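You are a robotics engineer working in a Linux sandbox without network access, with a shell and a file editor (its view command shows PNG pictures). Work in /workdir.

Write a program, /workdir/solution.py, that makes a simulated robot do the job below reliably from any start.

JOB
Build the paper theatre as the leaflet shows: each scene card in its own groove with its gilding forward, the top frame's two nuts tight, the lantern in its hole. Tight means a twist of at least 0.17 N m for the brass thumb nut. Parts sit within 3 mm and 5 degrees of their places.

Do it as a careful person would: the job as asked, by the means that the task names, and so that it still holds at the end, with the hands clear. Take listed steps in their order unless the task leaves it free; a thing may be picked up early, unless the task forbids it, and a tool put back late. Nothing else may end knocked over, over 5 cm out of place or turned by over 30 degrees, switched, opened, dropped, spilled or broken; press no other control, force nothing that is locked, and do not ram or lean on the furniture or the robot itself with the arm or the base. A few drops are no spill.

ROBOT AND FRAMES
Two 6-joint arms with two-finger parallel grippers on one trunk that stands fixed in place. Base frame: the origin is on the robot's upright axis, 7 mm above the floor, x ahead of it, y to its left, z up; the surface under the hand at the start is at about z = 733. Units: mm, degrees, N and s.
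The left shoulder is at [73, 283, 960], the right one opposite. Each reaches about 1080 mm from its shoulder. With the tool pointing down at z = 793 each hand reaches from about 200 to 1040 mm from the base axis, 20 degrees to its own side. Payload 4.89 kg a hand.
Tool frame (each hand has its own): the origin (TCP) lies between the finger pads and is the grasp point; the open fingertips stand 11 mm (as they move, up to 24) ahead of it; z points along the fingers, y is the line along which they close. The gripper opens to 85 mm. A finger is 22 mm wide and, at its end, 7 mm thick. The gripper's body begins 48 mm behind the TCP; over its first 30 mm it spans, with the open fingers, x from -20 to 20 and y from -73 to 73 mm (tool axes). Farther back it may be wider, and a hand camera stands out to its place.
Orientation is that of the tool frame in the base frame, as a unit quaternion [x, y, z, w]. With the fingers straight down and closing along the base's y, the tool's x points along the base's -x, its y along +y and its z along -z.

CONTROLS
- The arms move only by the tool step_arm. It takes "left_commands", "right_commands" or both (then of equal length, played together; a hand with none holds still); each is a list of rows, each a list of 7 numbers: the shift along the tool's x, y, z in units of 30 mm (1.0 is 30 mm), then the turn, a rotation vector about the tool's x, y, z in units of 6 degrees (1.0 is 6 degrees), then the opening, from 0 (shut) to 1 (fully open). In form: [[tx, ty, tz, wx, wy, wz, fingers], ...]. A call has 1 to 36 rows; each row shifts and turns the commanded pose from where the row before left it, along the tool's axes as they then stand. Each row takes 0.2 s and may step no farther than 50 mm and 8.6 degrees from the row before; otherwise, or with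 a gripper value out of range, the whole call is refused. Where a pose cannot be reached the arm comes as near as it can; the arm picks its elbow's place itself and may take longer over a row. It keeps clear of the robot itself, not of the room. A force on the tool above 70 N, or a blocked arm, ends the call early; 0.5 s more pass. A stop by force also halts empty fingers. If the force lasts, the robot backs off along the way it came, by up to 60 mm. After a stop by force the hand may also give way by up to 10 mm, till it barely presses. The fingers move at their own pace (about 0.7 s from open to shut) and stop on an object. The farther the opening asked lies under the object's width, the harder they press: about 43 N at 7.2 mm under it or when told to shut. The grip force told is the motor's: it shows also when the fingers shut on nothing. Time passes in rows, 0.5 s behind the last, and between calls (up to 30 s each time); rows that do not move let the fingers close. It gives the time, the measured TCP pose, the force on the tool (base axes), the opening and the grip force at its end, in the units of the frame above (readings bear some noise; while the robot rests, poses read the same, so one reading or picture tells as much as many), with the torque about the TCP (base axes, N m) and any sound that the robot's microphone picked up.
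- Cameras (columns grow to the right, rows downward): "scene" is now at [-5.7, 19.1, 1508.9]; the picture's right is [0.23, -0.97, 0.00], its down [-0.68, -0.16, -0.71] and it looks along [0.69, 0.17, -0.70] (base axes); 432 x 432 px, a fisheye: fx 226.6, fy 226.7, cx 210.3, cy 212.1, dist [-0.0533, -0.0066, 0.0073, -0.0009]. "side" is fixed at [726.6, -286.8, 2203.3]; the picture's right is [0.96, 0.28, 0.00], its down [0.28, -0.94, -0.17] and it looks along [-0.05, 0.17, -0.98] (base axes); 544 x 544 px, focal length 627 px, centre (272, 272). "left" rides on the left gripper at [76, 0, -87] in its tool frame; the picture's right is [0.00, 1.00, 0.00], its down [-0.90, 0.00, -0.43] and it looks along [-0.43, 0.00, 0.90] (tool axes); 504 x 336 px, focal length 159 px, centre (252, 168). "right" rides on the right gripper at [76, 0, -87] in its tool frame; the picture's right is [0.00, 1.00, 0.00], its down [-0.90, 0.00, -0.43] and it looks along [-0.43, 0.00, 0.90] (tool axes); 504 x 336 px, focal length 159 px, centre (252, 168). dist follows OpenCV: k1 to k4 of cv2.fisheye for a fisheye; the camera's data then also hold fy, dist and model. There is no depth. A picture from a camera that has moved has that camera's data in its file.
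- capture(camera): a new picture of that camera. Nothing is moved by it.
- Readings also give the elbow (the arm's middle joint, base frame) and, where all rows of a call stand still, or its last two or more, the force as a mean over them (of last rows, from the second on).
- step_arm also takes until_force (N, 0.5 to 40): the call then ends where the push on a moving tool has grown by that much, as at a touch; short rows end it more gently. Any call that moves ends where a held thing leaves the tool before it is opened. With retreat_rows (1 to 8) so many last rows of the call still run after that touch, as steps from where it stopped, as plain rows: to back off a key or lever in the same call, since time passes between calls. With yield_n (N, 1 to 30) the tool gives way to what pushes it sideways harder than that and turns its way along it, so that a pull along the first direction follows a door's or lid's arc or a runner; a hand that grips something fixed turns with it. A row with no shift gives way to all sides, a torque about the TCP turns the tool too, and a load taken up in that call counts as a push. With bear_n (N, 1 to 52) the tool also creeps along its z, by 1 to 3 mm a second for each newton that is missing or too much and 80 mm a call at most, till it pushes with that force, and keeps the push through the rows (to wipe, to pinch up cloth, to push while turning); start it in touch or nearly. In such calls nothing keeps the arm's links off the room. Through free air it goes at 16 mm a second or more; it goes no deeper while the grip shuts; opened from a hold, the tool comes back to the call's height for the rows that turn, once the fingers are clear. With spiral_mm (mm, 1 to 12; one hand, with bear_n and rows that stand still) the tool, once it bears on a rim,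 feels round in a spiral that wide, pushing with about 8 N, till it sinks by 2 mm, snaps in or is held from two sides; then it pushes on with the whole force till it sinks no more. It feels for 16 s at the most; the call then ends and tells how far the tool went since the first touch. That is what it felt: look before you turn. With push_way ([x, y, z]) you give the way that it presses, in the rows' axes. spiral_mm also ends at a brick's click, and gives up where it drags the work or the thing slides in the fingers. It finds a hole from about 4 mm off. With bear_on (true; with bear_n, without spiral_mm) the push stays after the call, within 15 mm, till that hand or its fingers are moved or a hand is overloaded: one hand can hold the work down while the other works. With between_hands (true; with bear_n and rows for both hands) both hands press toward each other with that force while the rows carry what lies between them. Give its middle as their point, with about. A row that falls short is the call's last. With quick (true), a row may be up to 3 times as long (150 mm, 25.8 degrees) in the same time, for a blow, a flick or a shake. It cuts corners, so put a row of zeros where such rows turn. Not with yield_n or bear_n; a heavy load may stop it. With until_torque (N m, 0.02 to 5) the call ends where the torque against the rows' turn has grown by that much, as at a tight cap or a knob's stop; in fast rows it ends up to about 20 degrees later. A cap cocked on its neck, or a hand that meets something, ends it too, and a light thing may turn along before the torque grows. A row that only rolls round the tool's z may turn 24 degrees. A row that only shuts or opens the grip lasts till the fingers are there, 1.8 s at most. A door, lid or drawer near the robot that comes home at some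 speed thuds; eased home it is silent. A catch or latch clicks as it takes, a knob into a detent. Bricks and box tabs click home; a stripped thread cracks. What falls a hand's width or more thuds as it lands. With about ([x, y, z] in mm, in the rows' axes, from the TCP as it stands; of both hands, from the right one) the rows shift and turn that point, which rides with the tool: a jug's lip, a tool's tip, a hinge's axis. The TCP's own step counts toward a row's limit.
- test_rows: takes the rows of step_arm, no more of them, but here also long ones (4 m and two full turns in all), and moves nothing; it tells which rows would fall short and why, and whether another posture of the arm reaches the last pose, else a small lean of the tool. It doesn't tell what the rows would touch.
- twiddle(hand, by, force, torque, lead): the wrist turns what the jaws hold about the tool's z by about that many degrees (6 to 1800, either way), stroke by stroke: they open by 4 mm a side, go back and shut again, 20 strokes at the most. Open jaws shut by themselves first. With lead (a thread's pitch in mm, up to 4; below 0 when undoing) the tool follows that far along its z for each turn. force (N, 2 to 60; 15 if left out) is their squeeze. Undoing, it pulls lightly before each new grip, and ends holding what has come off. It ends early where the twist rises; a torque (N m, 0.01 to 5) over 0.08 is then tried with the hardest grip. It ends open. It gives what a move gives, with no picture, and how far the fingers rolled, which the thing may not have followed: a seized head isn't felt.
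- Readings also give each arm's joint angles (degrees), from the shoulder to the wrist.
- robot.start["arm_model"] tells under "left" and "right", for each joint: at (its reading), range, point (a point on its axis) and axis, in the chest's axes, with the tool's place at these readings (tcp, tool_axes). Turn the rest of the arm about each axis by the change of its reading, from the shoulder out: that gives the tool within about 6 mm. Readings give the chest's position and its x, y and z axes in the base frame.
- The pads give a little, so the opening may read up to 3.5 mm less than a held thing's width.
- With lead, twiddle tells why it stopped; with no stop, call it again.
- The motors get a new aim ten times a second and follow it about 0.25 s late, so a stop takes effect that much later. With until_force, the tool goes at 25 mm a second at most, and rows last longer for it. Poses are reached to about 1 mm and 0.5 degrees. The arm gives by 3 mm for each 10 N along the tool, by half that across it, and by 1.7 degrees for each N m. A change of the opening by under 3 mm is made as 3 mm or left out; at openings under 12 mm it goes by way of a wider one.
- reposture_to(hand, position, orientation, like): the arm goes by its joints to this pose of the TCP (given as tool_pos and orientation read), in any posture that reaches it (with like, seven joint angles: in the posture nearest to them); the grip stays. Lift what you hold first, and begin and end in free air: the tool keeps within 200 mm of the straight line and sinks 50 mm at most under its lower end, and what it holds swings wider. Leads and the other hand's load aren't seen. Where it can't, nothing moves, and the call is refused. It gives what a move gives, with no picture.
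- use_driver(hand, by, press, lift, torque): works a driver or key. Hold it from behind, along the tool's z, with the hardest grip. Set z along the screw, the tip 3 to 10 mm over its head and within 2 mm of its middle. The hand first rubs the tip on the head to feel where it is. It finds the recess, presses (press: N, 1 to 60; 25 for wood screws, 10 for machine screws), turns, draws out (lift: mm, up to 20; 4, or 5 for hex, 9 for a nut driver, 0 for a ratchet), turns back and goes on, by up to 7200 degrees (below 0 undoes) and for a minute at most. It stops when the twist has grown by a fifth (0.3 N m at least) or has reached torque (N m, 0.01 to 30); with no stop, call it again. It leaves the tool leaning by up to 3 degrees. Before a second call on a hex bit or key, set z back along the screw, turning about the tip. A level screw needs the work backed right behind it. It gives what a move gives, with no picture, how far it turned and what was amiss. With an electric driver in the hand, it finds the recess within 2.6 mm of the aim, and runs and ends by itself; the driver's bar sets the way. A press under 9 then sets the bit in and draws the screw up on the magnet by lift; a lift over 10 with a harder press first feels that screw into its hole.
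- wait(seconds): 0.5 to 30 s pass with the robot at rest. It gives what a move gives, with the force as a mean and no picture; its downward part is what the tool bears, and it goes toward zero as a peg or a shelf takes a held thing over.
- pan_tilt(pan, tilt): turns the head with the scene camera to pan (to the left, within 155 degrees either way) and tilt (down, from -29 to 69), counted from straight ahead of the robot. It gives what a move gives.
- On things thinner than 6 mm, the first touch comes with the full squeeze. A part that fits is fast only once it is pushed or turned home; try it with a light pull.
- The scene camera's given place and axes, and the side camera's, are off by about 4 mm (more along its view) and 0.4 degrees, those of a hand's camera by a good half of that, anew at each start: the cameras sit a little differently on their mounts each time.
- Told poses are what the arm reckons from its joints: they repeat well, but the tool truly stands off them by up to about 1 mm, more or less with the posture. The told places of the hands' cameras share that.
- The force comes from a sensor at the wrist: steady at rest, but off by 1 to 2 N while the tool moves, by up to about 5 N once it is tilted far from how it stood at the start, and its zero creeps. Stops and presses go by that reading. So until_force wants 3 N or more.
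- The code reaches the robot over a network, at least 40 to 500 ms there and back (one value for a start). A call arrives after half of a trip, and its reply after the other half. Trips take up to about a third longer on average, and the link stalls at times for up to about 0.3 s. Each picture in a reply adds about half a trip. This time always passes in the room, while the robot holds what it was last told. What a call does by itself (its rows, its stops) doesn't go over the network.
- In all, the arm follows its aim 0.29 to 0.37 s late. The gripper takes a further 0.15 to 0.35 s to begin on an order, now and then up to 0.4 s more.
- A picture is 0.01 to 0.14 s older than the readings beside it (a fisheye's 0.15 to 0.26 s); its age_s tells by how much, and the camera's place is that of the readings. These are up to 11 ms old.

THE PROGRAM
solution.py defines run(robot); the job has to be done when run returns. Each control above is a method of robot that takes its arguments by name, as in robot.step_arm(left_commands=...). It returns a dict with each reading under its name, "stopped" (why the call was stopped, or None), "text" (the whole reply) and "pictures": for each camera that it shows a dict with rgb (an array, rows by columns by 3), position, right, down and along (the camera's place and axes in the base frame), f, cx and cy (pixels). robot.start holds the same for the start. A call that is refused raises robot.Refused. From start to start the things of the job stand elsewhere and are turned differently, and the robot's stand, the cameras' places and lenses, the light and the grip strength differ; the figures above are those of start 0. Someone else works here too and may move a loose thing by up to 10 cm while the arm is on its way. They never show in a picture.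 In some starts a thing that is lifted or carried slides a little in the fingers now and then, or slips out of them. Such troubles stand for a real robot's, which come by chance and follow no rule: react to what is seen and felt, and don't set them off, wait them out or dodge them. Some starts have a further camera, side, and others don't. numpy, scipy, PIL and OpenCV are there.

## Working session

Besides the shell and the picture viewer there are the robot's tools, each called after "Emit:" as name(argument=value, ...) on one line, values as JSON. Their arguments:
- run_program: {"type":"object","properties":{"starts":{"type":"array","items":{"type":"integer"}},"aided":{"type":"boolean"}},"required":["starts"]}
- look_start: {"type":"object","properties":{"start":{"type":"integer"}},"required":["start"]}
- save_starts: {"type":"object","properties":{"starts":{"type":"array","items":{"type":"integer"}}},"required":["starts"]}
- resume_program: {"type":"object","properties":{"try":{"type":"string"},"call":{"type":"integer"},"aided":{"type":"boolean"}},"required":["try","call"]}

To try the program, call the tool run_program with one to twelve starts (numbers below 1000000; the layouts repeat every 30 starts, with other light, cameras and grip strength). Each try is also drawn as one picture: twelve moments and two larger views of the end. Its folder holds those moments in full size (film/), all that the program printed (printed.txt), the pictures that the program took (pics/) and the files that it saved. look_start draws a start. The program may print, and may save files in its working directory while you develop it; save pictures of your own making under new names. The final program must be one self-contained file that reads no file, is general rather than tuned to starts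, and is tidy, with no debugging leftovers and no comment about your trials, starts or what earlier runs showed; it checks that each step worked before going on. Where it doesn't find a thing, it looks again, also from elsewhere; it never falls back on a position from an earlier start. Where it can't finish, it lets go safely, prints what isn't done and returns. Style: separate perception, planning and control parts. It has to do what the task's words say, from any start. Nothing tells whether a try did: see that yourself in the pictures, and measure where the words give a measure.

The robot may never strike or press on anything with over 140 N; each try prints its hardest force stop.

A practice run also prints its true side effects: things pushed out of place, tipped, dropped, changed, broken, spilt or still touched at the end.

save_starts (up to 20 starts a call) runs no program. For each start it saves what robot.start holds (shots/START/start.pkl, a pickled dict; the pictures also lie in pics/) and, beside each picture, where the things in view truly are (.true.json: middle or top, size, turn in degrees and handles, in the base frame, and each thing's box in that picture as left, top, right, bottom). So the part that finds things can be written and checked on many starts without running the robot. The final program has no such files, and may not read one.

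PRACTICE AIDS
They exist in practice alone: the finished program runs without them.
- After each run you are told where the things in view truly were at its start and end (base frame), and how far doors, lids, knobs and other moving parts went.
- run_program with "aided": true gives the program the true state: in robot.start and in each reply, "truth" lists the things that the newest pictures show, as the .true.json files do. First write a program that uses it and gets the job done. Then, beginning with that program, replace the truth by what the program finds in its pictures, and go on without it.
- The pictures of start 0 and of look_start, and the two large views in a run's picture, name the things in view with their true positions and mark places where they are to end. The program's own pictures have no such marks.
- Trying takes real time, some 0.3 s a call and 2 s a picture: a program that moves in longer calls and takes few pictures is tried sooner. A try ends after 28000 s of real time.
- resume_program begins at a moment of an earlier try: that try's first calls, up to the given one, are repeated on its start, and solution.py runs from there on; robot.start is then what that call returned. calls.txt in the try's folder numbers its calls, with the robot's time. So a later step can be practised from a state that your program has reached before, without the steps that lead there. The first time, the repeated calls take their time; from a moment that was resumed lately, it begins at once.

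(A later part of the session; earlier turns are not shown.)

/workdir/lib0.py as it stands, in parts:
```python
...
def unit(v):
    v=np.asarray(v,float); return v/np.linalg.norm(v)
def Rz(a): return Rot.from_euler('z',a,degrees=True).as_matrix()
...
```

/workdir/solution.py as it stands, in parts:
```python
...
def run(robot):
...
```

Emit:
run_program(starts=[0,3,6,8,18,27], aided=true)

```text
start 0: the program ran to its end; ended at 137 s after 105 calls; force stops 2, the hardest at 86 N; side effects: none; picture: runs/006_start0/film.png
truly, at the start (base frame, mm): grooved wall middle [695.0, 148.0, 786.0], turned -175.0 degrees; grooved wall middle [693.0, -324.0, 786.0], turned -175.0 degrees; sky scene card middle [644.0, -328.0, 781.0], turned -85.0 degrees; hill scene card middle [607.0, 140.0, 781.0], turned -85.0 degrees; town scene card middle [527.0, 134.0, 781.0], turned -85.0 degrees; forest scene card middle [605.0, -331.0, 781.0], turned -85.0 degrees; fence scene card middle [646.0, 144.0, 781.0], turned -85.0 degrees; curtain scene card middle [566.0, -334.0, 781.0], turned -85.0 degrees; arch scene card middle [566.0, 137.0, 781.0], turned -85.0 degrees; top frame middle [816.0, -374.0, 738.0], turned -96.0 degrees; toy street lantern middle [645.0, -448.0, 772.0], turned -85.0 degrees; brass thumb nut middle [752.0, 199.0, 740.0], turned 108.0 degrees; brass thumb nut middle [654.0, 334.0, 740.0], turned 66.0 degrees; theatre plinth middle [676.0, -90.0, 797.0], turned -85.0 degrees; leaflet middle [1010.0, -59.0, 866.0], turned -82.0 degrees
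truly, at the end (base frame, mm): grooved wall middle [699.0, 89.0, 786.0], turned -175.0 degrees; grooved wall middle [703.0, -431.0, 798.0], turned -173.0 degrees; sky scene card middle [642.0, -322.0, 781.0], turned -85.0 degrees; hill scene card middle [607.0, 140.0, 781.0], turned -85.0 degrees; town scene card middle [527.0, 134.0, 781.0], turned -85.0 degrees; forest scene card middle [605.0, -331.0, 781.0], turned -85.0 degrees; fence scene card middle [646.0, 144.0, 781.0], turned -85.0 degrees; curtain scene card middle [566.0, -334.0, 781.0], turned -85.0 degrees; arch scene card middle [566.0, 137.0, 781.0], turned -85.0 degrees; top frame middle [816.0, -374.0, 738.0], turned -96.0 degrees; toy street lantern middle [645.0, -448.0, 772.0], turned -85.0 degrees; brass thumb nut middle [752.0, 199.0, 740.0], turned 108.0 degrees; brass thumb nut middle [654.0, 334.0, 740.0], turned 66.0 degrees; theatre plinth middle [676.0, -90.0, 797.0], turned -85.0 degrees; leaflet middle [1010.0, -59.0, 866.0], turned -82.0 degrees
7 -0.3  0.9] 0.27 F [0.0, -0.1, 0.1] w 85.2 t 83.4 []
left -> [672.5 -50.2 953. ] err [-0.7 -0.3  1.5] 0.22 F [-0.1, 0.2, 0.0] w 85.2 t 85.0 []
left -> [656.1 -91.7 893. ] err [-0.7  0.2  1.3] 0.25 F [-0.9, -0.2, 0.8] w 85.2 t 88.7 []
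left -> [ 706.6 -115.7  893. ] err [-0.9  0.2  0.9] 0.16 F [-0.5, 0.4, 0.3] w 85.2 t 91.3 []
left -> [ 679.5 -129.8  893. ] err [-0.7 -0.6  0.8] 0.17 F [0.2, 0.0, 0.1] w 85.2 t 93.7 []
left -> [ 679.5 -129.8  953. ] err [-1.1 -0.7  1.3] 0.17 F [0.3, 0.2, 0.1] w 85.2 t 95.3 []
left -> [775.6 -81.3 893. ] err [-28.6 -13.7  18. ] 25.75 F [0.6, 0.6, -0.3] w 85.2 t 98.1 []
left -> [705.9 -87.4 903. ] err [-24.8  17.4  12.8] 25.63 F [0.0, 0.0, 0.5] w 25.5 t 100.4 []
left -> [705.9 -87.4 803. ] err [-19.6  11.1  13.2] 25.63 F [0.1, 0.2, 0.6] w 25.5 t 101.9 []
left -> [735.8 -84.8 783. ] err [-20.6  -3.4  15.1] 25.63 F [-0.1, 0.3, 0.5] w 25.5 t 103.3 []
left -> [705.9 -87.4 903. ] err [-25.3  18.4  12.4] 25.63 F [-0.4, 0.3, 0.1] w 25.5 t 104.9 []
left -> [595.7 138.9 868. ] err [84.4 40.6 -4.2] 25.63 F [-0.5, 0.2, 0.2] w 25.5 t 107.1 []
left -> [675.4 145.8 868. ] err [80.1  6.   1.2] 25.63 F [-0.6, 0.2, 0.1] w 25.5 t 108.7 []
left -> [745.2 151.9 868. ] err [ 75.4 -24.2   6.8] 25.63 F [-0.4, -0.2, 0.2] w 25.5 t 110.4 []
left -> [610.7 140.2 868. ] err [83.5 33.8 -3.4] 25.86 F [-0.2, 0.2, 0.3] w 25.5 t 114.0 []
left -> [610.7 140.2 868. ] err [83.4 32.9 -3.4] 80.88 F [-0.3, 0.1, 0.1] w 25.5 t 117.0 []
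left -> [589.6 324.  933. ] err [ 103.6 -152.1  -68.4] 170.76 F [-0.2, 0.0, 0.2] w 25.5 t 118.2 []
stopped stopped in row 3 (left hand): the force on the tool passed its limit at 86 N (the readings are from after the stop); the commanded pose is now the measured one
left -> [584.4 383.8 833. ] err [ 114.1 -242.1   25.3] 171.0 F [-1.2, 0.4, 6.5] w 26.5 t 119.5 []
left -> [584.4 383.8 833. ] err [ 112.  -238.2   23.3] 168.47 F [-0.2, 0.2, 0.1] w 85.2 t 121.1 []
left -> [584.4 383.8 833. ] err [ 112.  -238.3   23.4] 168.47 F [-0.1, 0.2, 0.2] w 64.5 t 123.7 []
left -> [584.4 383.8 833. ] err [ 112.8 -238.4   25.9] 168.47 F [0.0, 0.0, 4.6] w 42.5 t 126.3 []
left -> [584.4 383.8 833. ] err [ 112.9 -238.3   27.1] 168.47 F [-0.2, 0.1, 8.4] w 29.5 t 128.9 []
left -> [584.4 383.8 833. ] err [ 112.6 -238.5   27.5] 168.59 F [0.1, -0.4, 8.6] w 13.5 t 131.7 []
left -> [584.4 383.8 833. ] err [ 112.7 -238.3   26.7] 168.47 F [0.1, 0.2, 6.6] w 0.0 t 134.3 []
left -> [ 500  500 1050] err [ 239.4 -469.2   36.9] 168.53 F [-0.6, 0.2, 0.6] w 84.8 t 136.5 []

start 3: the program ran to its end; ended at 159 s after 105 calls; force stops 1, the hardest at 95 N; side effects: none; picture: runs/006_start3/film.png
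truly, at the start (base frame, mm): grooved wall middle [701.0, 197.0, 786.0], turned 179.0 degrees; grooved wall middle [650.0, -272.0, 786.0], turned 179.0 degrees; sky scene card middle [600.0, -271.0, 781.0], turned -91.0 degrees; hill scene card middle [613.0, 199.0, 781.0], turned -91.0 degrees; town scene card middle [533.0, 201.0, 781.0], turned -91.0 degrees; forest scene card middle [562.0, -270.0, 781.0], turned -91.0 degrees; fence scene card middle [652.0, 198.0, 781.0], turned -91.0 degrees; curtain scene card middle [523.0, -269.0, 781.0], turned -91.0 degrees; arch scene card middle [572.0, 200.0, 781.0], turned -91.0 degrees; top frame middle [751.0, -280.0, 737.0], turned -85.0 degrees; toy street lantern middle [589.0, -391.0, 771.0], turned -91.0 degrees; brass thumb nut middle [655.0, 314.0, 740.0], turned -162.0 degrees; brass thumb nut middle [529.0, 346.0, 740.0], turned -61.0 degrees; theatre plinth middle [657.0, -37.0, 797.0], turned -91.0 degrees
truly, at the end (base frame, mm): grooved wall middle [701.0, 197.0, 786.0], turned 179.0 degrees; grooved wall middle [650.0, -272.0, 786.0], turned 179.0 degrees; sky scene card middle [600.0, -271.0, 781.0], turned -91.0 degrees; hill scene card middle [615.0, 196.0, 781.0], turned -91.0 degrees; town scene card middle [533.0, 201.0, 781.0], turned -91.0 degrees; forest scene card middle [562.0, -270.0, 781.0], turned -91.0 degrees; fence scene card middle [652.0, 198.0, 781.0], turned -91.0 degrees; curtain scene card middle [523.0, -269.0, 781.0], turned -91.0 degrees; arch scene card middle [572.0, 200.0, 781.0], turned -91.0 degrees; top frame middle [751.0, -280.0, 737.0], turned -85.0 degrees; toy street lantern middle [589.0, -391.0, 771.0], turned -91.0 degrees; brass thumb nut middle [655.0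, 314.0, 740.0], turned -162.0 degrees; brass thumb nut middle [529.0, 346.0, 740.0], turned -61.0 degrees; theatre plinth middle [657.0, -37.0, 797.0], turned -91.0 degrees; leaflet middle [978.0, -176.0, 865.0], turned -86.0 degrees
 893. ] err [-0.1 -0.3 -0.6] 0.18 F [0.0, 0.2, -0.1] w 85.1 t 95.9 []
left -> [657.7   3.  953. ] err [-0.5 -0.2 -0.5] 0.18 F [0.0, 0.3, -0.7] w 85.1 t 97.9 []
left -> [637.  -36.7 893. ] err [ 0.1 -0.1 -0.7] 0.36 F [0.7, 0.6, -1.0] w 85.1 t 101.9 []
left -> [684.8 -65.8 893. ] err [-0.1 -0.3 -0.7] 0.29 F [-0.2, 0.2, 0.2] w 85.1 t 104.8 []
left -> [656.3 -77.  893. ] err [-0.2  0.5 -0.8] 0.16 F [0.4, 0.1, -0.3] w 85.1 t 107.6 []
left -> [656.3 -77.  953. ] err [-0.2 -0.  -0.8] 0.16 F [-0.1, 0.1, -0.9] w 85.1 t 109.6 []
left -> [757.  -38.7 893. ] err [-0.1 -0.2 -0.7] 0.14 F [-0.6, 0.1, 0.6] w 85.1 t 113.6 []
left -> [687.  -37.5 903. ] err [ 0.5  0.3 -0.7] 0.12 F [0.4, 0.0, -0.2] w 26.1 t 116.1 []
left -> [687.  -37.5 803. ] err [ 0.2  0.  -0.3] 0.19 F [-0.1, 0.1, 0.0] w 26.1 t 117.9 []
left -> [717. -38. 783.] err [ 0.   0.7 -0.8] 0.12 F [-0.2, 0.3, 0.2] w 26.1 t 119.6 []
left -> [687.  -37.5 903. ] err [ 0.1 -0.1 -1.3] 0.17 F [0.0, 0.3, -0.4] w 26.1 t 121.6 []
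left -> [601.1 199.  868. ] err [ 0.9  0.7 -0.5] 0.26 F [0.2, -0.3, -0.3] w 26.1 t 123.9 []
left -> [681.1 197.6 868. ] err [ 0.7  0.2 -0.5] 0.19 F [-0.3, 0.4, -0.3] w 26.1 t 125.9 []
left -> [751.1 196.4 868. ] err [ 0.4 -0.2 -0.4] 0.12 F [-0.8, 0.1, -0.3] w 26.1 t 127.9 []
left -> [616.1 198.7 868. ] err [ 0.8  0.3 -0.7] 0.16 F [0.5, 0.0, -0.2] w 26.1 t 131.9 []
left -> [616.1 198.7 868. ] err [-0.  -1.4 -0.3] 86.76 F [0.0, 0.4, -0.3] w 26.1 t 135.8 []
left -> [614.3 383.8 933. ] err [   1.3 -188.   -65.3] 176.76 F [0.2, 0.5, -0.5] w 26.1 t 137.4 []
stopped stopped in row 3 (left hand): the force on the tool passed its limit at 95 N (the readings are from after the stop); the commanded pose is now the measured one
left -> [615.4 443.8 833. ] err [   5.3 -269.2   13.4] 176.99 F [-0.9, 0.2, 4.1] w 26.7 t 139.4 []
left -> [615.4 443.8 833. ] err [   4.1 -265.    14.6] 173.89 F [-0.2, -0.4, -0.6] w 85.1 t 141.2 []
left -> [615.4 443.8 833. ] err [   4.1 -265.    14.6] 173.89 F [-0.1, -0.4, -0.7] w 64.4 t 144.4 []
left -> [615.4 443.8 833. ] err [   4.1 -265.    14.6] 173.89 F [-0.2, 0.0, -0.6] w 42.2 t 147.3 []
left -> [615.4 443.8 833. ] err [   4.1 -265.    14.8] 173.89 F [0.2, -0.5, -0.1] w 29.7 t 150.3 []
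left -> [615.4 443.8 833. ] err [   4.1 -265.1   15.1] 173.89 F [0.0, -0.4, 0.5] w 13.5 t 153.3 []
left -> [615.4 443.8 833. ] err [   4.1 -265.1   15.1] 173.89 F [-0.2, -0.1, -0.3] w 0.0 t 156.3 []
left -> [ 500  500 1050] err [ 223.  -399.3   14.3] 173.81 F [-0.3, 0.7, -0.2] w 85.1 t 159.1 []

start 6: the program ran to its end; ended at 131 s after 105 calls; force stops 2, the hardest at 84 N; side effects: none; picture: runs/006_start6/film.png
truly, at the start (base frame, mm): grooved wall middle [607.0, 175.0, 801.0], turned -175.0 degrees; grooved wall middle [608.0, -297.0, 801.0], turned -175.0 degrees; sky scene card middle [559.0, -301.0, 796.0], turned -85.0 degrees; hill scene card middle [519.0, 167.0, 796.0], turned -85.0 degrees; town scene card middle [440.0, 160.0, 796.0], turned -85.0 degrees; forest scene card middle [520.0, -305.0, 796.0], turned -85.0 degrees; fence scene card middle [558.0, 170.0, 796.0], turned -85.0 degrees; curtain scene card middle [482.0, -308.0, 796.0], turned -85.0 degrees; arch scene card middle [478.0, 163.0, 796.0], turned -85.0 degrees; top frame middle [722.0, -293.0, 752.0], turned -76.0 degrees; toy street lantern middle [561.0, -422.0, 787.0], turned -85.0 degrees; brass thumb nut middle [625.0, 350.0, 755.0], turned -24.0 degrees; brass thumb nut middle [756.0, -9.0, 755.0], turned -42.0 degrees; theatre plinth middle [590.0, -63.0, 812.0], turned -85.0 degrees; fibre paste jar lid middle [953.0, 491.0, 810.0], turned -81.0 degrees; leaflet middle [923.0, -11.0, 881.0], turned -78.0 degrees
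truly, at the end (base frame, mm): grooved wall middle [607.0, 175.0, 801.0], turned -175.0 degrees; grooved wall middle [611.0, -329.0, 801.0], turned -175.0 degrees; sky scene card middle [558.0, -304.0, 796.0], turned -85.0 degrees; hill scene card middle [522.0, 162.0, 796.0], turned -85.0 degrees; town scene card middle [440.0, 160.0, 796.0], turned -85.0 degrees; forest scene card middle [520.0, -305.0, 796.0], turned -85.0 degrees; fence scene card middle [558.0, 170.0, 796.0], turned -85.0 degrees; curtain scene card middle [482.0, -308.0, 796.0], turned -85.0 degrees; arch scene card middle [478.0, 163.0, 796.0], turned -85.0 degrees; top frame middle [722.0, -293.0, 752.0], turned -76.0 degrees; toy street lantern middle [561.0, -422.0, 787.0], turned -85.0 degrees; brass thumb nut middle [625.0, 350.0, 755.0], turned -24.0 degrees; brass thumb nut middle [756.0, -9.0, 755.0], turned -42.0 degrees; theatre plinth middle [590.0, -63.0, 812.0], turned -85.0 degrees
5.1 t 76.6 []
left -> [586.5 -23.2 908. ] err [-0.8 -0.1 -0.1] 0.17 F [1.1, 0.1, 0.3] w 85.1 t 78.9 []
left -> [586.5 -23.2 968. ] err [-0.5 -0.4 -0.1] 0.17 F [1.2, 0.2, 0.0] w 85.1 t 80.4 []
left -> [570.1 -64.7 908. ] err [-0.9  0.  -0.7] 0.13 F [0.0, 1.1, -2.6] w 85.1 t 83.9 []
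left -> [620.6 -88.7 908. ] err [-0.9  0.5 -0.2] 0.27 F [0.4, -0.5, 0.8] w 85.1 t 86.4 []
left -> [ 593.5 -102.8  908. ] err [-0.5  0.  -0.6] 0.25 F [1.7, 0.1, 0.3] w 85.1 t 88.8 []
left -> [ 593.5 -102.8  968. ] err [-0.3 -0.2 -0.5] 0.13 F [1.0, -0.1, -0.6] w 85.1 t 90.3 []
left -> [689.6 -54.3 908. ] err [-0.2  0.3 -0.7] 0.17 F [0.6, -0.5, 1.3] w 85.1 t 93.8 []
left -> [619.9 -60.4 918. ] err [-0.5 -0.  -0.4] 0.18 F [1.4, 0.4, -0.2] w 25.1 t 95.2 []
left -> [619.9 -60.4 818. ] err [-0.3  0.1 -0.3] 0.18 F [1.4, -0.1, 0.1] w 25.1 t 96.8 []
left -> [649.8 -57.8 798. ] err [-0.2  0.2  0.1] 0.13 F [0.5, 0.7, -0.8] w 25.1 t 98.1 []
left -> [619.9 -60.4 918. ] err [-0.5  0.6  0. ] 0.18 F [1.2, 0.1, -0.3] w 25.1 t 99.7 []
left -> [509.7 165.9 883. ] err [0.3 0.9 0. ] 0.18 F [0.6, -0.5, 0.3] w 25.1 t 101.9 []
left -> [589.4 172.8 883. ] err [0.4 0.5 0.2] 0.13 F [1.2, 1.1, -0.2] w 25.1 t 103.4 []
left -> [659.2 178.9 883. ] err [0.2 0.4 0.3] 0.13 F [0.7, 0.0, 0.4] w 25.1 t 104.9 []
left -> [524.7 167.2 883. ] err [ 0.4  0.8 -0.1] 0.26 F [1.2, 0.2, 0.5] w 25.1 t 108.4 []
left -> [524.7 167.2 883. ] err [-0.2 -0.5  0. ] 75.6 F [1.4, -0.4, 0.1] w 25.1 t 112.1 []
left -> [503.6 351.  948. ] err [  20.1 -185.6  -65.2] 165.6 F [0.7, 0.1, 0.3] w 25.1 t 113.2 []
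stopped stopped in row 3 (left hand): the force on the tool passed its limit at 84 N (the readings are from after the stop); the commanded pose is now the measured one
left -> [498.4 410.8 848. ] err [  28.2 -265.7   14.5] 165.83 F [0.2, 0.4, 4.7] w 19.8 t 114.7 []
left -> [498.4 410.8 848. ] err [  26.8 -260.1   14.3] 163.3 F [0.6, -0.2, -0.1] w 85.1 t 116.4 []
left -> [498.4 410.8 848. ] err [  26.8 -260.    14.3] 163.3 F [1.0, -0.6, 0.2] w 64.2 t 118.9 []
left -> [498.4 410.8 848. ] err [  26.8 -260.    14.3] 163.3 F [0.9, -0.2, -0.2] w 42.6 t 121.6 []
left -> [498.4 410.8 848. ] err [  26.8 -260.2   14.7] 163.3 F [1.0, -0.7, 0.5] w 30.4 t 124.2 []
left -> [498.4 410.8 848. ] err [  26.7 -260.3   15.1] 163.18 F [1.4, -1.4, 2.5] w 13.7 t 126.7 []
left -> [498.4 410.8 848. ] err [  26.7 -260.4   14.6] 163.18 F [1.6, 0.3, 2.2] w 0.0 t 129.2 []
left -> [ 500  500 1050] err [  -6.3 -440.    10.9] 162.98 F [1.0, 0.3, 0.1] w 85.1 t 131.1 []

start 8: the program ran to its end; ended at 184 s after 105 calls; force stops 1, the hardest at 472 N; side effects: none; picture: runs/006_start8/film.png
truly, at the start (base frame, mm): grooved wall middle [687.0, 118.0, 788.0], turned -179.0 degrees; grooved wall middle [655.0, -352.0, 788.0], turned -179.0 degrees; sky scene card middle [606.0, -353.0, 783.0], turned -89.0 degrees; hill scene card middle [599.0, 117.0, 783.0], turned -89.0 degrees; town scene card middle [519.0, 115.0, 783.0], turned -89.0 degrees; forest scene card middle [567.0, -354.0, 783.0], turned -89.0 degrees; fence scene card middle [638.0, 117.0, 783.0], turned -89.0 degrees; curtain scene card middle [528.0, -355.0, 783.0], turned -89.0 degrees; arch scene card middle [558.0, 116.0, 783.0], turned -89.0 degrees; top frame middle [754.0, -424.0, 740.0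], turned -87.0 degrees; toy street lantern middle [599.0, -473.0, 774.0], turned -89.0 degrees; brass thumb nut middle [468.0, 171.0, 742.0], turned 84.0 degrees; brass thumb nut middle [547.0, 233.0, 742.0], turned 7.0 degrees; theatre plinth middle [653.0, -117.0, 799.0], turned -89.0 degrees; leaflet middle [926.0, -11.0, 868.0], turned -72.0 degrees
truly, at the end (base frame, mm): grooved wall middle [687.0, 112.0, 788.0], turned -179.0 degrees; grooved wall middle [655.0, -352.0, 788.0], turned -179.0 degrees; sky scene card middle [606.0, -353.0, 783.0], turned -89.0 degrees; hill scene card middle [599.0, 117.0, 783.0], turned -89.0 degrees; town scene card middle [519.0, 115.0, 783.0], turned -89.0 degrees; forest scene card middle [567.0, -354.0, 783.0], turned -89.0 degrees; fence scene card middle [638.0, 117.0, 783.0], turned -89.0 degrees; curtain scene card middle [528.0, -355.0, 783.0], turned -89.0 degrees; arch scene card middle [558.0, 116.0, 783.0], turned -89.0 degrees; top frame middle [754.0, -424.0, 740.0], turned -87.0 degrees; toy street lantern middle [599.0, -473.0, 774.0], turned -89.0 degrees; brass thumb nut middle [468.0, 171.0, 742.0], turned 84.0 degrees; brass thumb nut middle [547.0, 233.0, 742.0], turned 7.0 degrees; leaflet middle [926.0, -11.0, 868.0], turned -72.0 degrees; theatre plinth middle [653.0, -117.0, 799.0], turned -89.0 degrees
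]
left -> [652.3 -77.  955. ] err [0.7 0.4 0. ] 0.21 F [-0.8, -0.2, 0.1] w 85.1 t 113.0 []
left -> [ 633.  -117.3  895. ] err [ 0.4  0.  -0.5] 0.38 F [-1.0, -0.2, -0.3] w 85.1 t 117.4 []
left -> [ 681.8 -144.8  895. ] err [ 0.5  0.6 -0.6] 0.33 F [-1.1, -0.1, -0.5] w 85.1 t 121.0 []
left -> [ 653.7 -157.   895. ] err [ 0.8  0.8 -0.5] 0.37 F [-0.5, -0.5, -0.7] w 85.1 t 124.2 []
left -> [ 653.7 -157.   955. ] err [ 0.3  0.8 -0.2] 0.27 F [0.0, 0.2, 0.0] w 85.1 t 126.8 []
left -> [ 753.  -115.3  895. ] err [-32.1 -11.8  18.6] 28.71 F [-0.5, -0.5, 0.3] w 85.1 t 130.5 []
left -> [ 683.  -116.5  905. ] err [-24.4  22.   12.5] 28.96 F [-0.5, -0.8, 0.1] w 25.3 t 133.8 []
left -> [ 683.  -116.5  805. ] err [-19.5  14.7  12.8] 28.96 F [-0.3, -0.7, 0.5] w 25.3 t 135.7 []
left -> [ 713. -116.  785.] err [-22.   -1.1  15.5] 28.96 F [-0.8, 0.2, -0.1] w 25.3 t 138.1 []
left -> [ 683.  -116.5  905. ] err [-24.9  22.9  12.8] 28.98 F [-0.7, 0.1, -0.3] w 25.3 t 140.6 []
left -> [588.9 116.9 870. ] err [100.7  35.9  -5. ] 28.98 F [-0.6, -1.2, 0.5] w 25.3 t 143.2 []
left -> [668.9 118.3 870. ] err [90.5 -2.7  1.5] 28.95 F [-0.4, -0.4, 0.1] w 25.3 t 145.7 []
left -> [738.9 119.5 870. ] err [ 82.7 -36.    6.5] 28.95 F [-0.7, -0.1, 0.2] w 25.3 t 148.2 []
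left -> [603.9 117.2 870. ] err [98.6 28.9 -3.8] 28.91 F [-0.4, -0.1, -0.6] w 25.3 t 152.8 []
left -> [603.9 117.2 870. ] err [97.7 26.6 -3.9] 82.82 F [-0.2, -1.0, -0.6] w 25.3 t 156.7 []
left -> [595.7 302.1 935. ] err [ 104.9 -159.6  -68.8] 172.23 F [-0.7, 0.1, -0.6] w 25.3 t 158.9 []
stopped stopped in row 3 (left hand): the force on the tool passed its limit at 472 N (the readings are from after the stop); the commanded pose is now the measured one
left -> [594.6 362.1 835. ] err [ 110.2 -256.8   -4.2] 172.12 F [-0.7, 0.9, 4.6] w 34.0 t 160.6 []
left -> [594.6 362.1 835. ] err [ 112.7 -251.1   -6.2] 170.75 F [14.9, 3.8, -4.4] w 84.4 t 162.7 []
left -> [594.6 362.1 835. ] err [ 111.6 -254.5   -1.9] 170.4 F [10.5, -2.9, 5.1] w 64.9 t 166.2 []
left -> [594.6 362.1 835. ] err [ 110.3 -254.9   -2.8] 169.83 F [6.8, -3.9, 1.8] w 43.2 t 169.8 []
left -> [594.6 362.1 835. ] err [ 109.3 -254.3   -4.1] 169.48 F [3.3, -1.7, 1.4] w 29.9 t 173.5 []
left -> [594.6 362.1 835. ] err [ 107.9 -254.    -4.9] 169.71 F [1.6, -1.3, -1.2] w 13.1 t 177.0 []
left -> [594.6 362.1 835. ] err [ 107.9 -254.    -4.8] 169.71 F [-0.1, -0.5, -0.4] w 0.0 t 180.5 []
left -> [ 500  500 1050] err [ 257.7 -529.6    8.7] 169.67 F [-0.9, -0.5, -0.6] w 85.1 t 183.9 []

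start 18: the program ran to its end; ended at 142 s after 105 calls; force stops 0; side effects: none; picture: runs/006_start18/film.png
truly, at the start (base frame, mm): grooved wall middle [691.0, 232.0, 799.0], turned -177.0 degrees; grooved wall middle [676.0, -240.0, 799.0], turned -177.0 degrees; sky scene card middle [627.0, -243.0, 794.0], turned -87.0 degrees; hill scene card middle [603.0, 227.0, 794.0], turned -87.0 degrees; town scene card middle [523.0, 222.0, 794.0], turned -87.0 degrees; forest scene card middle [588.0, -245.0, 794.0], turned -87.0 degrees; fence scene card middle [642.0, 229.0, 794.0], turned -87.0 degrees; curtain scene card middle [550.0, -247.0, 794.0], turned -87.0 degrees; arch scene card middle [562.0, 224.0, 794.0], turned -87.0 degrees; top frame middle [777.0, -255.0, 751.0], turned -84.0 degrees; toy street lantern middle [625.0, -363.0, 785.0], turned -87.0 degrees; brass thumb nut middle [517.0, 325.0, 753.0], turned -121.0 degrees; brass thumb nut middle [825.0, 63.0, 753.0], turned 74.0 degrees; theatre plinth middle [665.0, -5.0, 810.0], turned -87.0 degrees; fibre paste jar lid middle [1046.0, 536.0, 809.0], turned -83.0 degrees
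truly, at the end (base frame, mm): grooved wall middle [691.0, 232.0, 799.0], turned -177.0 degrees; grooved wall middle [676.0, -240.0, 799.0], turned -177.0 degrees; sky scene card middle [627.0, -243.0, 794.0], turned -87.0 degrees; hill scene card middle [603.0, 227.0, 794.0], turned -87.0 degrees; town scene card middle [523.0, 222.0, 794.0], turned -87.0 degrees; forest scene card middle [588.0, -245.0, 794.0], turned -87.0 degrees; fence scene card middle [642.0, 229.0, 794.0], turned -87.0 degrees; curtain scene card middle [550.0, -247.0, 794.0], turned -87.0 degrees; arch scene card middle [562.0, 224.0, 794.0], turned -87.0 degrees; top frame middle [777.0, -255.0, 751.0], turned -84.0 degrees; toy street lantern middle [625.0, -363.0, 785.0], turned -87.0 degrees; brass thumb nut middle [517.0, 325.0, 753.0], turned -121.0 degrees; brass thumb nut middle [825.0, 63.0, 753.0], turned 74.0 degrees
0.6] w 85.3 t 74.5 []
left -> [714.9  -2.4 906. ] err [0.6 0.4 0. ] 0.18 F [0.5, -0.8, 0.6] w 85.3 t 76.1 []
left -> [724.9  -1.9 976. ] err [0.5 0.5 0.3] 0.14 F [0.6, -0.9, 0.7] w 85.3 t 77.7 []
left -> [691.8  24.7 906. ] err [ 0.6 -0.1  0.4] 0.19 F [-0.3, -0.1, 0.5] w 85.3 t 80.1 []
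left -> [662.9  34.9 906. ] err [-0.1  0.2 -0.1] 0.14 F [0.2, 0.4, 0.4] w 85.3 t 82.5 []
left -> [662.9  34.9 966. ] err [ 0.1 -0.  -0.1] 0.14 F [0.2, -0.1, -0.6] w 85.3 t 84.0 []
left -> [645.  -6. 906.] err [ 0.6 -0.1 -0.3] 0.09 F [-0.3, 0.3, 0.2] w 85.3 t 87.6 []
left -> [694.7 -31.8 906. ] err [ 0.7  0.3 -0.2] 0.26 F [0.0, -0.3, 0.6] w 85.3 t 90.2 []
left -> [667.1 -44.9 906. ] err [ 0.9  0.5 -0.1] 0.18 F [0.6, -0.6, 0.8] w 85.3 t 92.6 []
left -> [667.1 -44.9 966. ] err [0.9 0.5 0.1] 0.18 F [0.1, -0.5, -0.1] w 85.3 t 94.2 []
left -> [7.649e+02 2.000e-01 9.060e+02] err [ 0.6  1.1 -0.3] 0.14 F [0.4, 0.1, 0.2] w 85.3 t 97.7 []
left -> [695.   -3.4 916. ] err [0.5 0.4 0.4] 0.36 F [0.8, -0.3, 0.4] w 26.0 t 99.8 []
left -> [695.   -3.4 816. ] err [0.7 0.3 0.3] 0.3 F [0.6, 0.2, 0.7] w 26.0 t 101.4 []
left -> [724.9  -1.9 796. ] err [ 1.   0.1 -0.1] 0.3 F [-0.1, 0.6, -0.3] w 26.0 t 102.8 []
left -> [695.   -3.4 916. ] err [0.4 0.1 0.5] 0.34 F [0.2, -0.3, 0.1] w 26.0 t 104.4 []
left -> [592.8 226.5 881. ] err [0.7 0.5 0.5] 0.36 F [-0.1, 0.1, 0.4] w 26.0 t 106.6 []
left -> [672.7 230.7 881. ] err [0.6 0.7 0.5] 0.36 F [0.0, -0.1, 0.5] w 26.0 t 108.2 []
left -> [742.6 234.4 881. ] err [0.6 0.5 0.7] 0.36 F [0.1, 0.4, 0.2] w 26.0 t 109.8 []
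left -> [607.8 227.3 881. ] err [0.7 0.7 0.5] 0.18 F [0.4, -0.3, 0.3] w 26.0 t 113.3 []
left -> [607.8 227.3 881. ] err [0.5 0.6 0.5] 0.11 F [0.5, -0.3, 1.0] w 26.0 t 119.1 []
left -> [593.1 411.8 946. ] err [0.4 0.5 0. ] 0.21 F [0.0, -0.7, 0.5] w 26.0 t 122.5 []
left -> [589.9 471.7 846. ] err [1.1 0.8 0.4] 0.26 F [0.8, 0.5, 0.2] w 26.0 t 123.9 []
left -> [589.9 471.7 846. ] err [0.9 0.6 0.1] 0.12 F [0.6, -0.4, 0.8] w 85.3 t 126.5 []
left -> [589.9 471.7 846. ] err [0.9 0.6 0.1] 0.12 F [0.5, -0.4, 1.0] w 64.5 t 129.1 []
left -> [589.9 471.7 846. ] err [0.9 0.6 0.1] 0.12 F [0.7, -0.4, 1.0] w 42.4 t 131.7 []
left -> [589.9 471.7 846. ] err [0.9 0.6 0.1] 0.12 F [0.5, -0.3, 0.8] w 29.2 t 134.2 []
left -> [589.9 471.7 846. ] err [0.9 0.6 0.1] 0.12 F [0.7, -0.4, 1.0] w 13.2 t 137.0 []
left -> [589.9 471.7 846. ] err [0.9 0.6 0.1] 0.12 F [0.4, -0.4, 0.9] w 0.0 t 139.8 []
left -> [ 500  500 1050] err [0.3 0.1 0.5] 0.38 F [0.1, 0.2, 0.2] w 85.3 t 141.8 []

start 27: the program ran to its end; ended at 152 s after 105 calls; force stops 0; side effects: none; picture: runs/006_start27/film.png
truly, at the start (base frame, mm): grooved wall middle [647.0, 193.0, 785.0], turned 180.0 degrees; grooved wall middle [606.0, -277.0, 785.0], turned 180.0 degrees; sky scene card middle [557.0, -277.0, 780.0], turned -90.0 degrees; hill scene card middle [559.0, 193.0, 780.0], turned -90.0 degrees; town scene card middle [479.0, 193.0, 780.0], turned -90.0 degrees; forest scene card middle [518.0, -277.0, 780.0], turned -90.0 degrees; fence scene card middle [598.0, 193.0, 780.0], turned -90.0 degrees; curtain scene card middle [480.0, -277.0, 780.0], turned -90.0 degrees; arch scene card middle [518.0, 193.0, 780.0], turned -90.0 degrees; top frame middle [719.0, -286.0, 736.0], turned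 97.0 degrees; toy street lantern middle [548.0, -397.0, 770.0], turned -90.0 degrees; brass thumb nut middle [453.0, -35.0, 739.0], turned -127.0 degrees; brass thumb nut middle [593.0, 327.0, 739.0], turned 166.0 degrees; theatre plinth middle [609.0, -42.0, 796.0], turned -90.0 degrees
truly, at the end (base frame, mm): grooved wall middle [647.0, 193.0, 785.0], turned 180.0 degrees; grooved wall middle [606.0, -277.0, 785.0], turned 180.0 degrees; sky scene card middle [557.0, -277.0, 780.0], turned -90.0 degrees; hill scene card middle [559.0, 193.0, 780.0], turned -90.0 degrees; town scene card middle [479.0, 193.0, 780.0], turned -90.0 degrees; forest scene card middle [518.0, -277.0, 780.0], turned -90.0 degrees; fence scene card middle [598.0, 193.0, 780.0], turned -90.0 degrees; curtain scene card middle [480.0, -277.0, 780.0], turned -90.0 degrees; arch scene card middle [518.0, 193.0, 780.0], turned -90.0 degrees; top frame middle [719.0, -286.0, 736.0], turned 97.0 degrees; toy street lantern middle [548.0, -397.0, 770.0], turned -90.0 degrees; brass thumb nut middle [453.0, -35.0, 739.0], turned -127.0 degrees; brass thumb nut middle [593.0, 327.0, 739.0], turned 166.0 degrees
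 -> [609. -42. 982.] err [0.4 1.  0.3] 0.0 F [0.3, 0.1, 0.1] w 85.2 t 79.1 []
left -> [659. -42. 892.] err [ 0.8 -0.5 -0.6] 0.0 F [0.0, -0.2, 0.9] w 85.2 t 81.5 []
left -> [669. -42. 962.] err [ 0.3 -0.2 -0.5] 0.0 F [0.0, 0.2, -0.1] w 85.2 t 83.3 []
left -> [637.3 -13.7 892. ] err [ 0.7 -0.2 -0.5] 0.12 F [-0.7, 0.0, 0.5] w 85.2 t 85.9 []
left -> [609.  -2. 892.] err [ 0.7  0.1 -0.2] 0.3 F [-0.2, 0.1, 0.4] w 85.2 t 88.4 []
left -> [609.  -2. 952.] err [0.5 0.4 0.1] 0.26 F [-0.9, 0.1, -0.3] w 85.2 t 90.2 []
left -> [589. -42. 892.] err [ 1.1  0.2 -0.7] 0.17 F [-0.7, -0.2, 0.6] w 85.2 t 94.0 []
left -> [637.3 -70.3 892. ] err [ 0.5  0.3 -0.4] 0.24 F [-0.5, -0.1, 0.2] w 85.2 t 96.7 []
left -> [609. -82. 892.] err [1.2 0.4 0. ] 0.11 F [-0.3, 0.3, 0.2] w 85.2 t 99.3 []
left -> [609. -82. 952.] err [0.7 0.7 0.1] 0.2 F [-0.4, 0.1, -0.5] w 85.2 t 101.1 []
left -> [709. -42. 892.] err [ 1.2  0.1 -0.5] 0.26 F [-0.2, 0.5, 0.4] w 85.2 t 104.9 []
left -> [639. -42. 902.] err [ 1.1  0.5 -0.1] 0.34 F [0.4, 0.3, 0.7] w 25.2 t 107.0 []
left -> [639. -42. 802.] err [ 1.5  0.  -0.2] 0.2 F [-0.5, 0.0, 0.5] w 25.2 t 108.6 []
left -> [669. -42. 782.] err [ 0.4  0.4 -0.2] 0.16 F [-0.4, 0.4, -0.3] w 25.2 t 110.2 []
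left -> [639. -42. 902.] err [ 1.3  0.2 -0.6] 0.28 F [0.1, 0.0, 0.2] w 25.2 t 112.0 []
left -> [549. 193. 867.] err [ 1.3  0.4 -0.2] 0.28 F [-0.5, 0.0, 0.8] w 25.2 t 114.2 []
left -> [629. 193. 867.] err [ 1.5  0.2 -0.2] 0.28 F [0.1, 0.3, 1.0] w 25.2 t 116.1 []
left -> [699. 193. 867.] err [1.4 0.6 0.2] 0.16 F [-0.6, 0.5, 0.7] w 25.2 t 117.8 []
left -> [564. 193. 867.] err [1.2 0.8 0. ] 0.4 F [0.3, -0.3, 0.2] w 25.2 t 121.6 []
left -> [564. 193. 867.] err [1. 1. 0.] 0.11 F [-0.6, 0.6, 0.2] w 25.2 t 127.6 []
left -> [559. 378. 932.] err [0.7 0.3 0.3] 0.36 F [0.2, -0.1, 0.5] w 25.2 t 131.2 []
left -> [559. 438. 832.] err [0.9 0.8 0.3] 0.26 F [0.0, 0.3, 0.5] w 25.2 t 132.6 []
left -> [559. 438. 832.] err [ 0.8  0.7 -0.1] 0.26 F [-0.2, 0.1, 0.7] w 85.2 t 135.4 []
left -> [559. 438. 832.] err [ 0.8  0.6 -0.1] 0.26 F [0.2, 0.0, 0.6] w 64.3 t 138.2 []
left -> [559. 438. 832.] err [ 0.8  0.6 -0.1] 0.26 F [0.1, 0.1, 1.0] w 42.4 t 141.3 []
left -> [559. 438. 832.] err [ 0.8  0.6 -0.1] 0.26 F [0.2, 0.0, 0.8] w 30.4 t 144.1 []
left -> [559. 438. 832.] err [ 0.8  0.6 -0.1] 0.26 F [0.2, 0.0, 0.8] w 13.2 t 146.8 []
left -> [559. 438. 832.] err [ 0.8  0.7 -0.1] 0.26 F [0.0, -0.2, 0.7] w 0.0 t 149.6 []
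left -> [ 500  500 1050] err [1.3 0.1 0. ] 0.16 F [-0.4, 0.2, 0.3] w 85.2 t 152.0 []
```

```bash
cd /workdir; cat > vis0.py <<'E'
import numpy as np, cv2, pickle
from scipy.spatial.transform import Rotation as Rot
from scipy.ndimage import map_coordinates
from lib0 import *
def T(R=None,p=(0,0,0)):
    M=np.eye(4); M[:3,3]=p
    if R is not None: M[:3,:3]=R
    return M
def ex(v): return T(Rot.from_rotvec(v[3:6],degrees=True).as_matrix(),v[:3])
def ap(M,P): return P@M[:3,:3].T+M[:3,3]
inv=np.linalg.inv
def campose(p):
    R=np.array([p['right'],p['down'],p['along']]).T; U,_,V=np.linalg.svd(R)
    return T(U@V,p['position'])
def proj(p,C,P):
    Q=(P-C[:3,3])@C[:3,:3]
    return np.stack([p['cx']-.5+p['f']*Q[:,0]/Q[:,2],p['cy']-.5+p['f']*Q[:,1]/Q[:,2]],1),Q[:,2]
def seg(a,b,n,trim=.08):
    a=np.array(a,float);b=np.array(b,float);t=np.linspace(trim,1-trim,n)[:,None]
    return np.hstack([a+t*(b-a),np.tile(unit(b-a),(n,1))])
def circ(c,r,n):
    a=np.arange(n)*2*np.pi/n
    return np.stack([c[0]+r*np.cos(a),c[1]+r*np.sin(a),c[2]+0*a,-np.sin(a),np.cos(a),0*a],1)
def img(p):
    if 'fl' not in p: p['fl']=p['rgb'].astype('f4')
    return p['fl']
def search(p,uv,nn,r,pol=None):
    s=np.arange(-r-1.5,r+1.51,.25); tt=np.stack([-nn[:,1],nn[:,0]],1); pr=0
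    for k in(-1,0,1):
        q=uv[:,None]+s[None,:,None]*nn[:,None]+k*tt[:,None]
        pr=pr+cv2.remap(img(p),q[...,0].astype('f4'),q[...,1].astype('f4'),cv2.INTER_CUBIC)/3
    d=pr[:,4:]-pr[:,:-4]; s=s[2:-2]
    g=np.linalg.norm(d,axis=2)
    if pol is not None: g=g*((d.sum(2)*pol[:,None]>=0))
    w=g*np.exp(-.5*(s/(r*1.2))**2); pk=np.zeros_like(g,bool); pk[:,3:-3]=(g[:,3:-3]>=g[:,2:-4])&(g[:,3:-3]>g[:,4:-2])
    i=np.clip(np.argmax(w*pk,1),3,len(s)-4); j=np.arange(len(i))
    a,b,c=g[j,i-2],g[j,i],g[j,i+2]
    off=s[i]+.5*np.clip(.5*(a-c)/np.minimum(a-2*b+c,-1e-6),-1,1)
    return off,b*pk[j,i]
def draw(p,uv,col,im=None,k=3,rad=1):
    if im is None: im=cv2.resize(np.clip(255*(p['rgb'][...,::-1]/255)**.7,0,255).astype('u1'),None,fx=k,fy=k,interpolation=cv2.INTER_CUBIC)
    for u in uv:
        if np.all(np.abs(u)<2000): cv2.circle(im,tuple(int(x) for x in np.round(((u+.5)*k-.5)*8)),rad*8,col,-1,cv2.LINE_AA,3)
    return im
def load(run):
    return {p['name']:p for p in pickle.load(open(f'runs/{run}/shots.pkl','rb'))}
def plinth_truth(run):
    import json
    s=int(run.split('start')[1])%30
    for c in('scene','side','right','left'):
        for t in json.load(open(f'shots/{s}/pics/000_{c}.true.json'))['things']:
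            if t['name']=='theatre plinth': return T(Rz(t['yaw']+90),[*t['centre'][:2],t['foot_top_z'][0]])
def rectify(p,M,z,x0,x1,y0,y1,k,C=None):
    # picture of plane z of frame M: up=+x, left=+y
    y,x=np.meshgrid(y1-(np.arange(int((y1-y0)*k))+.5)/k,x1-(np.arange(int((x1-x0)*k))+.5)/k)
    uv,_=proj(p,campose(p) if C is None else C,ap(M,np.stack([x.ravel(),y.ravel(),0*x.ravel()+z],1)))
    return cv2.remap(p['rgb'][...,::-1],uv[:,0].reshape(x.shape).astype('f4'),uv[:,1].reshape(x.shape).astype('f4'),cv2.INTER_CUBIC)
E
python3 - <<'E'
from vis0 import *
r='006_start27'; S=load(r); M=plinth_truth(r)
ims=[np.clip(255*(rectify(S[n],M,16,-100,100,-115,115,3)/255)**.6,0,255).astype('u1') for n in('right_pl11','right_pl3')]
cv2.imwrite('tmp/a.png',np.hstack(ims))
E
```

```text
(no output)
```

View /workdir/tmp/a.png

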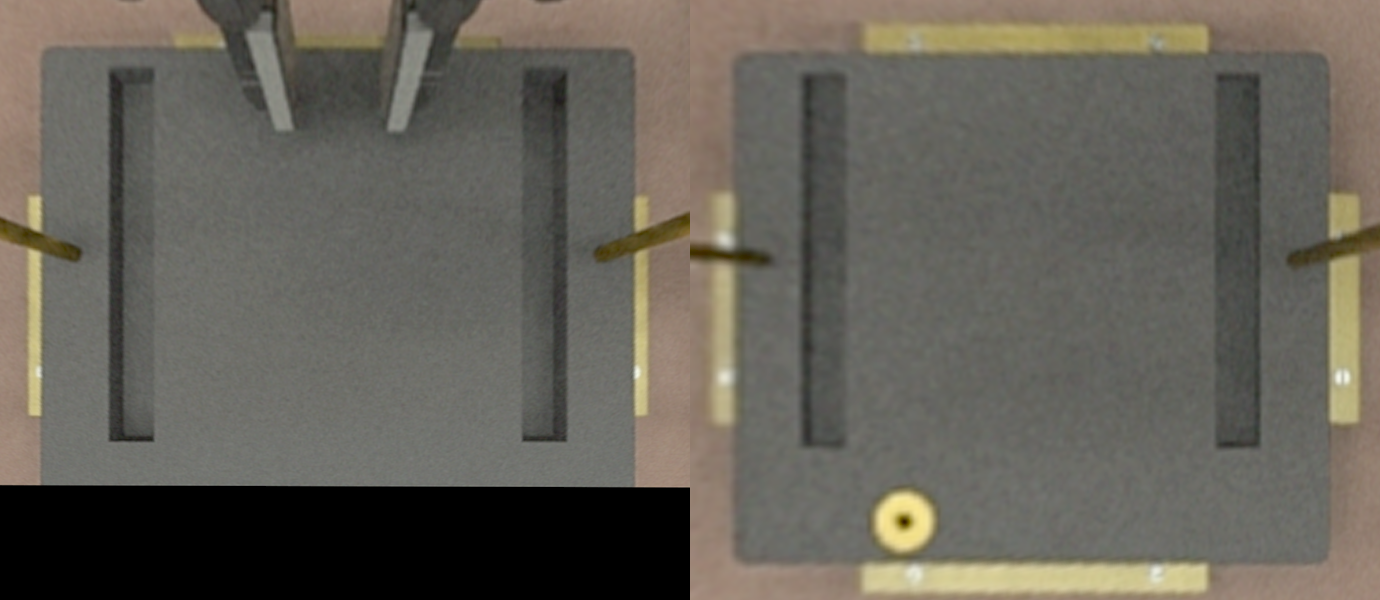

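```bash
cd /workdir; cat >> vis0.py <<'E'
from scipy.optimize import least_squares
def gripmask(p,uv):
    w=p.get('w',85)
    top=np.where(np.abs(uv[:,0]-252)<w*1.2+22,178,235)
    return (uv[:,0]>6)&(uv[:,0]<497)&(uv[:,1]>6)&(uv[:,1]<top)
def fit(model,x0,radii=(6,3,2,1.5),prior=None,ming=6,mask=gripmask,fs=.25):
    """model(x)-> list of (pic, C, pts(n,6), pol or None)"""
    x=np.array(x0,float); x0=x.copy()
    for r in radii:
        obs=[]
        for p,C,E,pol in model(x):
            uv,z=proj(p,C,E[:,:3]); u2,_=proj(p,C,E[:,:3]+.1*E[:,3:6]); t=u2-uv; t/=np.linalg.norm(t,axis=1)[:,None]+1e-9
            nn=np.stack([t[:,1],-t[:,0]],1); ok=mask(p,uv)&(z>5)
            off,g=search(p,uv,nn,r,pol); ok&=g>ming
            obs.append((ok,nn[ok],(uv*nn).sum(1)[ok]+off[ok]))
        def res(x):
            o=[(proj(p,C,E[ok,:3])[0]*nn).sum(1)-d for (p,C,E,_),(ok,nn,d) in zip(model(x),obs)]
            if prior is not None: o.append((x-x0)*prior)
            return np.concatenate(o)
        s=least_squares(res,x,loss='cauchy',f_scale=max(fs,r/6),x_scale=1,max_nfev=12,diff_step=None); x=s.x
    R=[(proj(p,C,E[ok,:3])[0]*nn).sum(1)-d for (p,C,E,_),(ok,nn,d) in zip(model(x),obs)]
    return x,R,obs
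E
cat > ba1.py <<'E'
from vis0 import *
import sys
np.set_printoptions(precision=2,suppress=True,linewidth=200)
def plinth(g,C):
    a,b,yi,yo,x0,x1,rx,ry,rr,sx,sy,sr=g
    E=[];pol=[]
    def add(e,p): E.append(e); pol.append(np.full(len(e),p))
    c=[(a,b),(-a,b),(-a,-b),(a,-b)]
    for i in range(4): add(seg((*c[i],0),(*c[(i+1)%4],0),24),0)
    for s in(1,-1):
        c=[(x1,s*yi),(x0,s*yi),(x0,s*yo),(x1,s*yo)]
        for i in range(4): add(seg((*c[i],0),(*c[(i+1)%4],0),14 if i%2==0 else 4,.08 if i%2==0 else .25),0)
        d=unit([*(C[:2]-[sx,s*sy]),0]); n=np.array([-d[1],d[0],0])*sr
        for k in(1,-1): add(seg(np.array([sx,s*sy,20])+k*n,np.array([sx,s*sy,95])+k*n,14),0)
    add(circ((rx,ry,0),rr,20),0)
    return np.vstack(E)
g0=[86,100,62,77,-47,78,-73,43,10,15.5,87.5,2.5]
out={}
for st in (0,3,6,8,18,27):
    r=f'006_start{st}'; S=load(r); M=plinth_truth(r)@T(p=(0,0,15))
    for h in('right','left'):
        V=[S[f'{h}_pl{k}'] for k in (0,1,2,3,4,5,6,7,8,9,10,11)]
        if h=='left' and st in (0,8): V=V[:9]
        def model(x):
            P=M@ex([*x[:3],x[22],x[23],x[3]]); o=[]
            for p in V:
                C=campose(p)@ex(x[4:10]); Cl=inv(P)@C
                o.append((p,Cl,plinth(x[10:22],Cl[:3,3]),None))
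            return o
        pr=np.r_[[.01]*10,[50,50],[.01]*10,.1,.1]
        x,R,obs=fit(model,np.r_[np.zeros(10),g0,0,0],prior=pr,radii=(5,3,2,1.5))
        print(st,h,'pose',x[:4],x[22:],'cam',x[4:10],'g',x[12:22],'med',np.round(np.median(np.abs(np.concatenate(R))),3),flush=True)
        out[st,h]=x
        if st==27 and h=='right':
            print([round(np.median(np.abs(q)),2) for q in R])
            ims=[]
            for k in (0,3):
                p,C,E,_=model(x)[k]; ims.append(draw(p,proj(p,C,E[obs[k][0],:3])[0],(0,255,0))[:700,400:1150])
            cv2.imwrite('tmp/a.png',np.hstack(ims))
pickle.dump(out,open('tmp/ba1.pkl','wb'))
E
time python3 ba1.py
```

```text
0 right pose [-0.12  0.35  2.56  0.25] [0.05 0.02] cam [-1.43  1.38 -1.79 -0.14  0.32 -0.8 ] g [ 61.75  76.9  -46.87  78.91 -71.25  42.23   9.4   16.02  87.98   2.62] med 0.121
0 left pose [ 0.23  1.05  3.38 -0.22] [-0.05  0.04] cam [-2.53 -3.54  0.3  -0.37  0.03 -0.16] g [ 61.74  76.87 -46.94  78.9  -71.29  42.23   9.39  16.21  88.38   2.56] med 0.099
3 right pose [ 0.25 -0.66  1.25 -0.4 ] [-0.06  0.1 ] cam [-0.2  -2.88  0.69 -0.15  0.08  0.08] g [ 61.7   76.72 -46.72  78.76 -71.05  42.11   9.52  16.02  87.73   2.43] med 0.139
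3 left pose [-0.07 -0.41  1.29 -0.69] [-0.    0.07] cam [-2.49  0.73  1.17 -0.03 -0.02  0.58] g [ 61.71  76.85 -46.92  78.86 -71.27  42.16   9.31  16.04  88.09   2.67] med 0.135
6 right pose [-0.3   0.01  1.97  0.18] [-0.04  0.03] cam [-2.09 -0.69 -0.1  -0.18  0.05 -0.12] g [ 61.61  76.62 -46.66  78.68 -71.08  42.05   9.46  15.93  87.64   2.43] med 0.155
6 left pose [-0.25  0.07  2.52 -0.08] [0.02 0.02] cam [-0.12 -0.2   1.02  0.15  0.07 -0.11] g [ 61.7   76.87 -46.92  78.81 -71.23  42.21   9.24  16.    88.11   2.73] med 0.115
8 right pose [ 0.09 -0.16  2.9   0.06] [0.04 0.06] cam [ 0.06  3.36 -4.41  0.28 -0.11  0.13] g [ 61.77  76.76 -46.67  78.75 -71.14  42.12   9.63  16.02  87.87   2.4 ] med 0.14
8 left pose [ 0.39 -0.55  3.49  0.11] [-0.03 -0.02] cam [-1.29 -1.09  4.55 -0.01 -0.07 -0.13] g [ 61.69  76.85 -46.95  78.91 -71.28  42.22   9.31  16.27  88.43   2.64] med 0.102
18 right pose [-0.03  0.08  2.4   0.  ] [ 0.07 -0.05] cam [-1.79  0.93 -5.3  -0.09  0.05 -0.05] g [ 61.51  76.55 -46.61  78.63 -70.98  42.02   9.41  16.1   87.76   2.55] med 0.149
18 left pose [0.31 0.22 2.65 0.6 ] [ 0.02 -0.03] cam [-2.76 -2.54  0.65  0.    0.3  -0.31] g [ 61.57  76.63 -46.69  78.71 -71.04  42.07   9.38  16.03  87.79   2.58] med 0.115
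27 right pose [-1.17  0.93  1.25  0.03] [-0.03 -0.02] cam [-1.04  0.03 -1.01  0.02 -0.1  -0.13] g [ 61.59  76.67 -46.72  78.66 -71.11  42.06   9.37  15.99  87.77   2.61] med 0.128
[np.float64(0.11), np.float64(0.14), np.float64(0.13), np.float64(0.1), np.float64(0.14), np.float64(0.14), np.float64(0.13), np.float64(0.09), np.float64(0.14), np.float64(0.15), np.float64(0.11), np.float64(0.15)]
27 left pose [-0.08  0.89  2.73  0.01] [0.07 0.01] cam [ 1.87 -0.42  4.17 -0.23 -0.01 -0.1 ] g [ 61.57  76.71 -46.83  78.72 -71.12  42.15   9.24  16.    87.96   2.66] med 0.109
real	0m35.049s
user	1m4.591s
sys	0m0.153s
```

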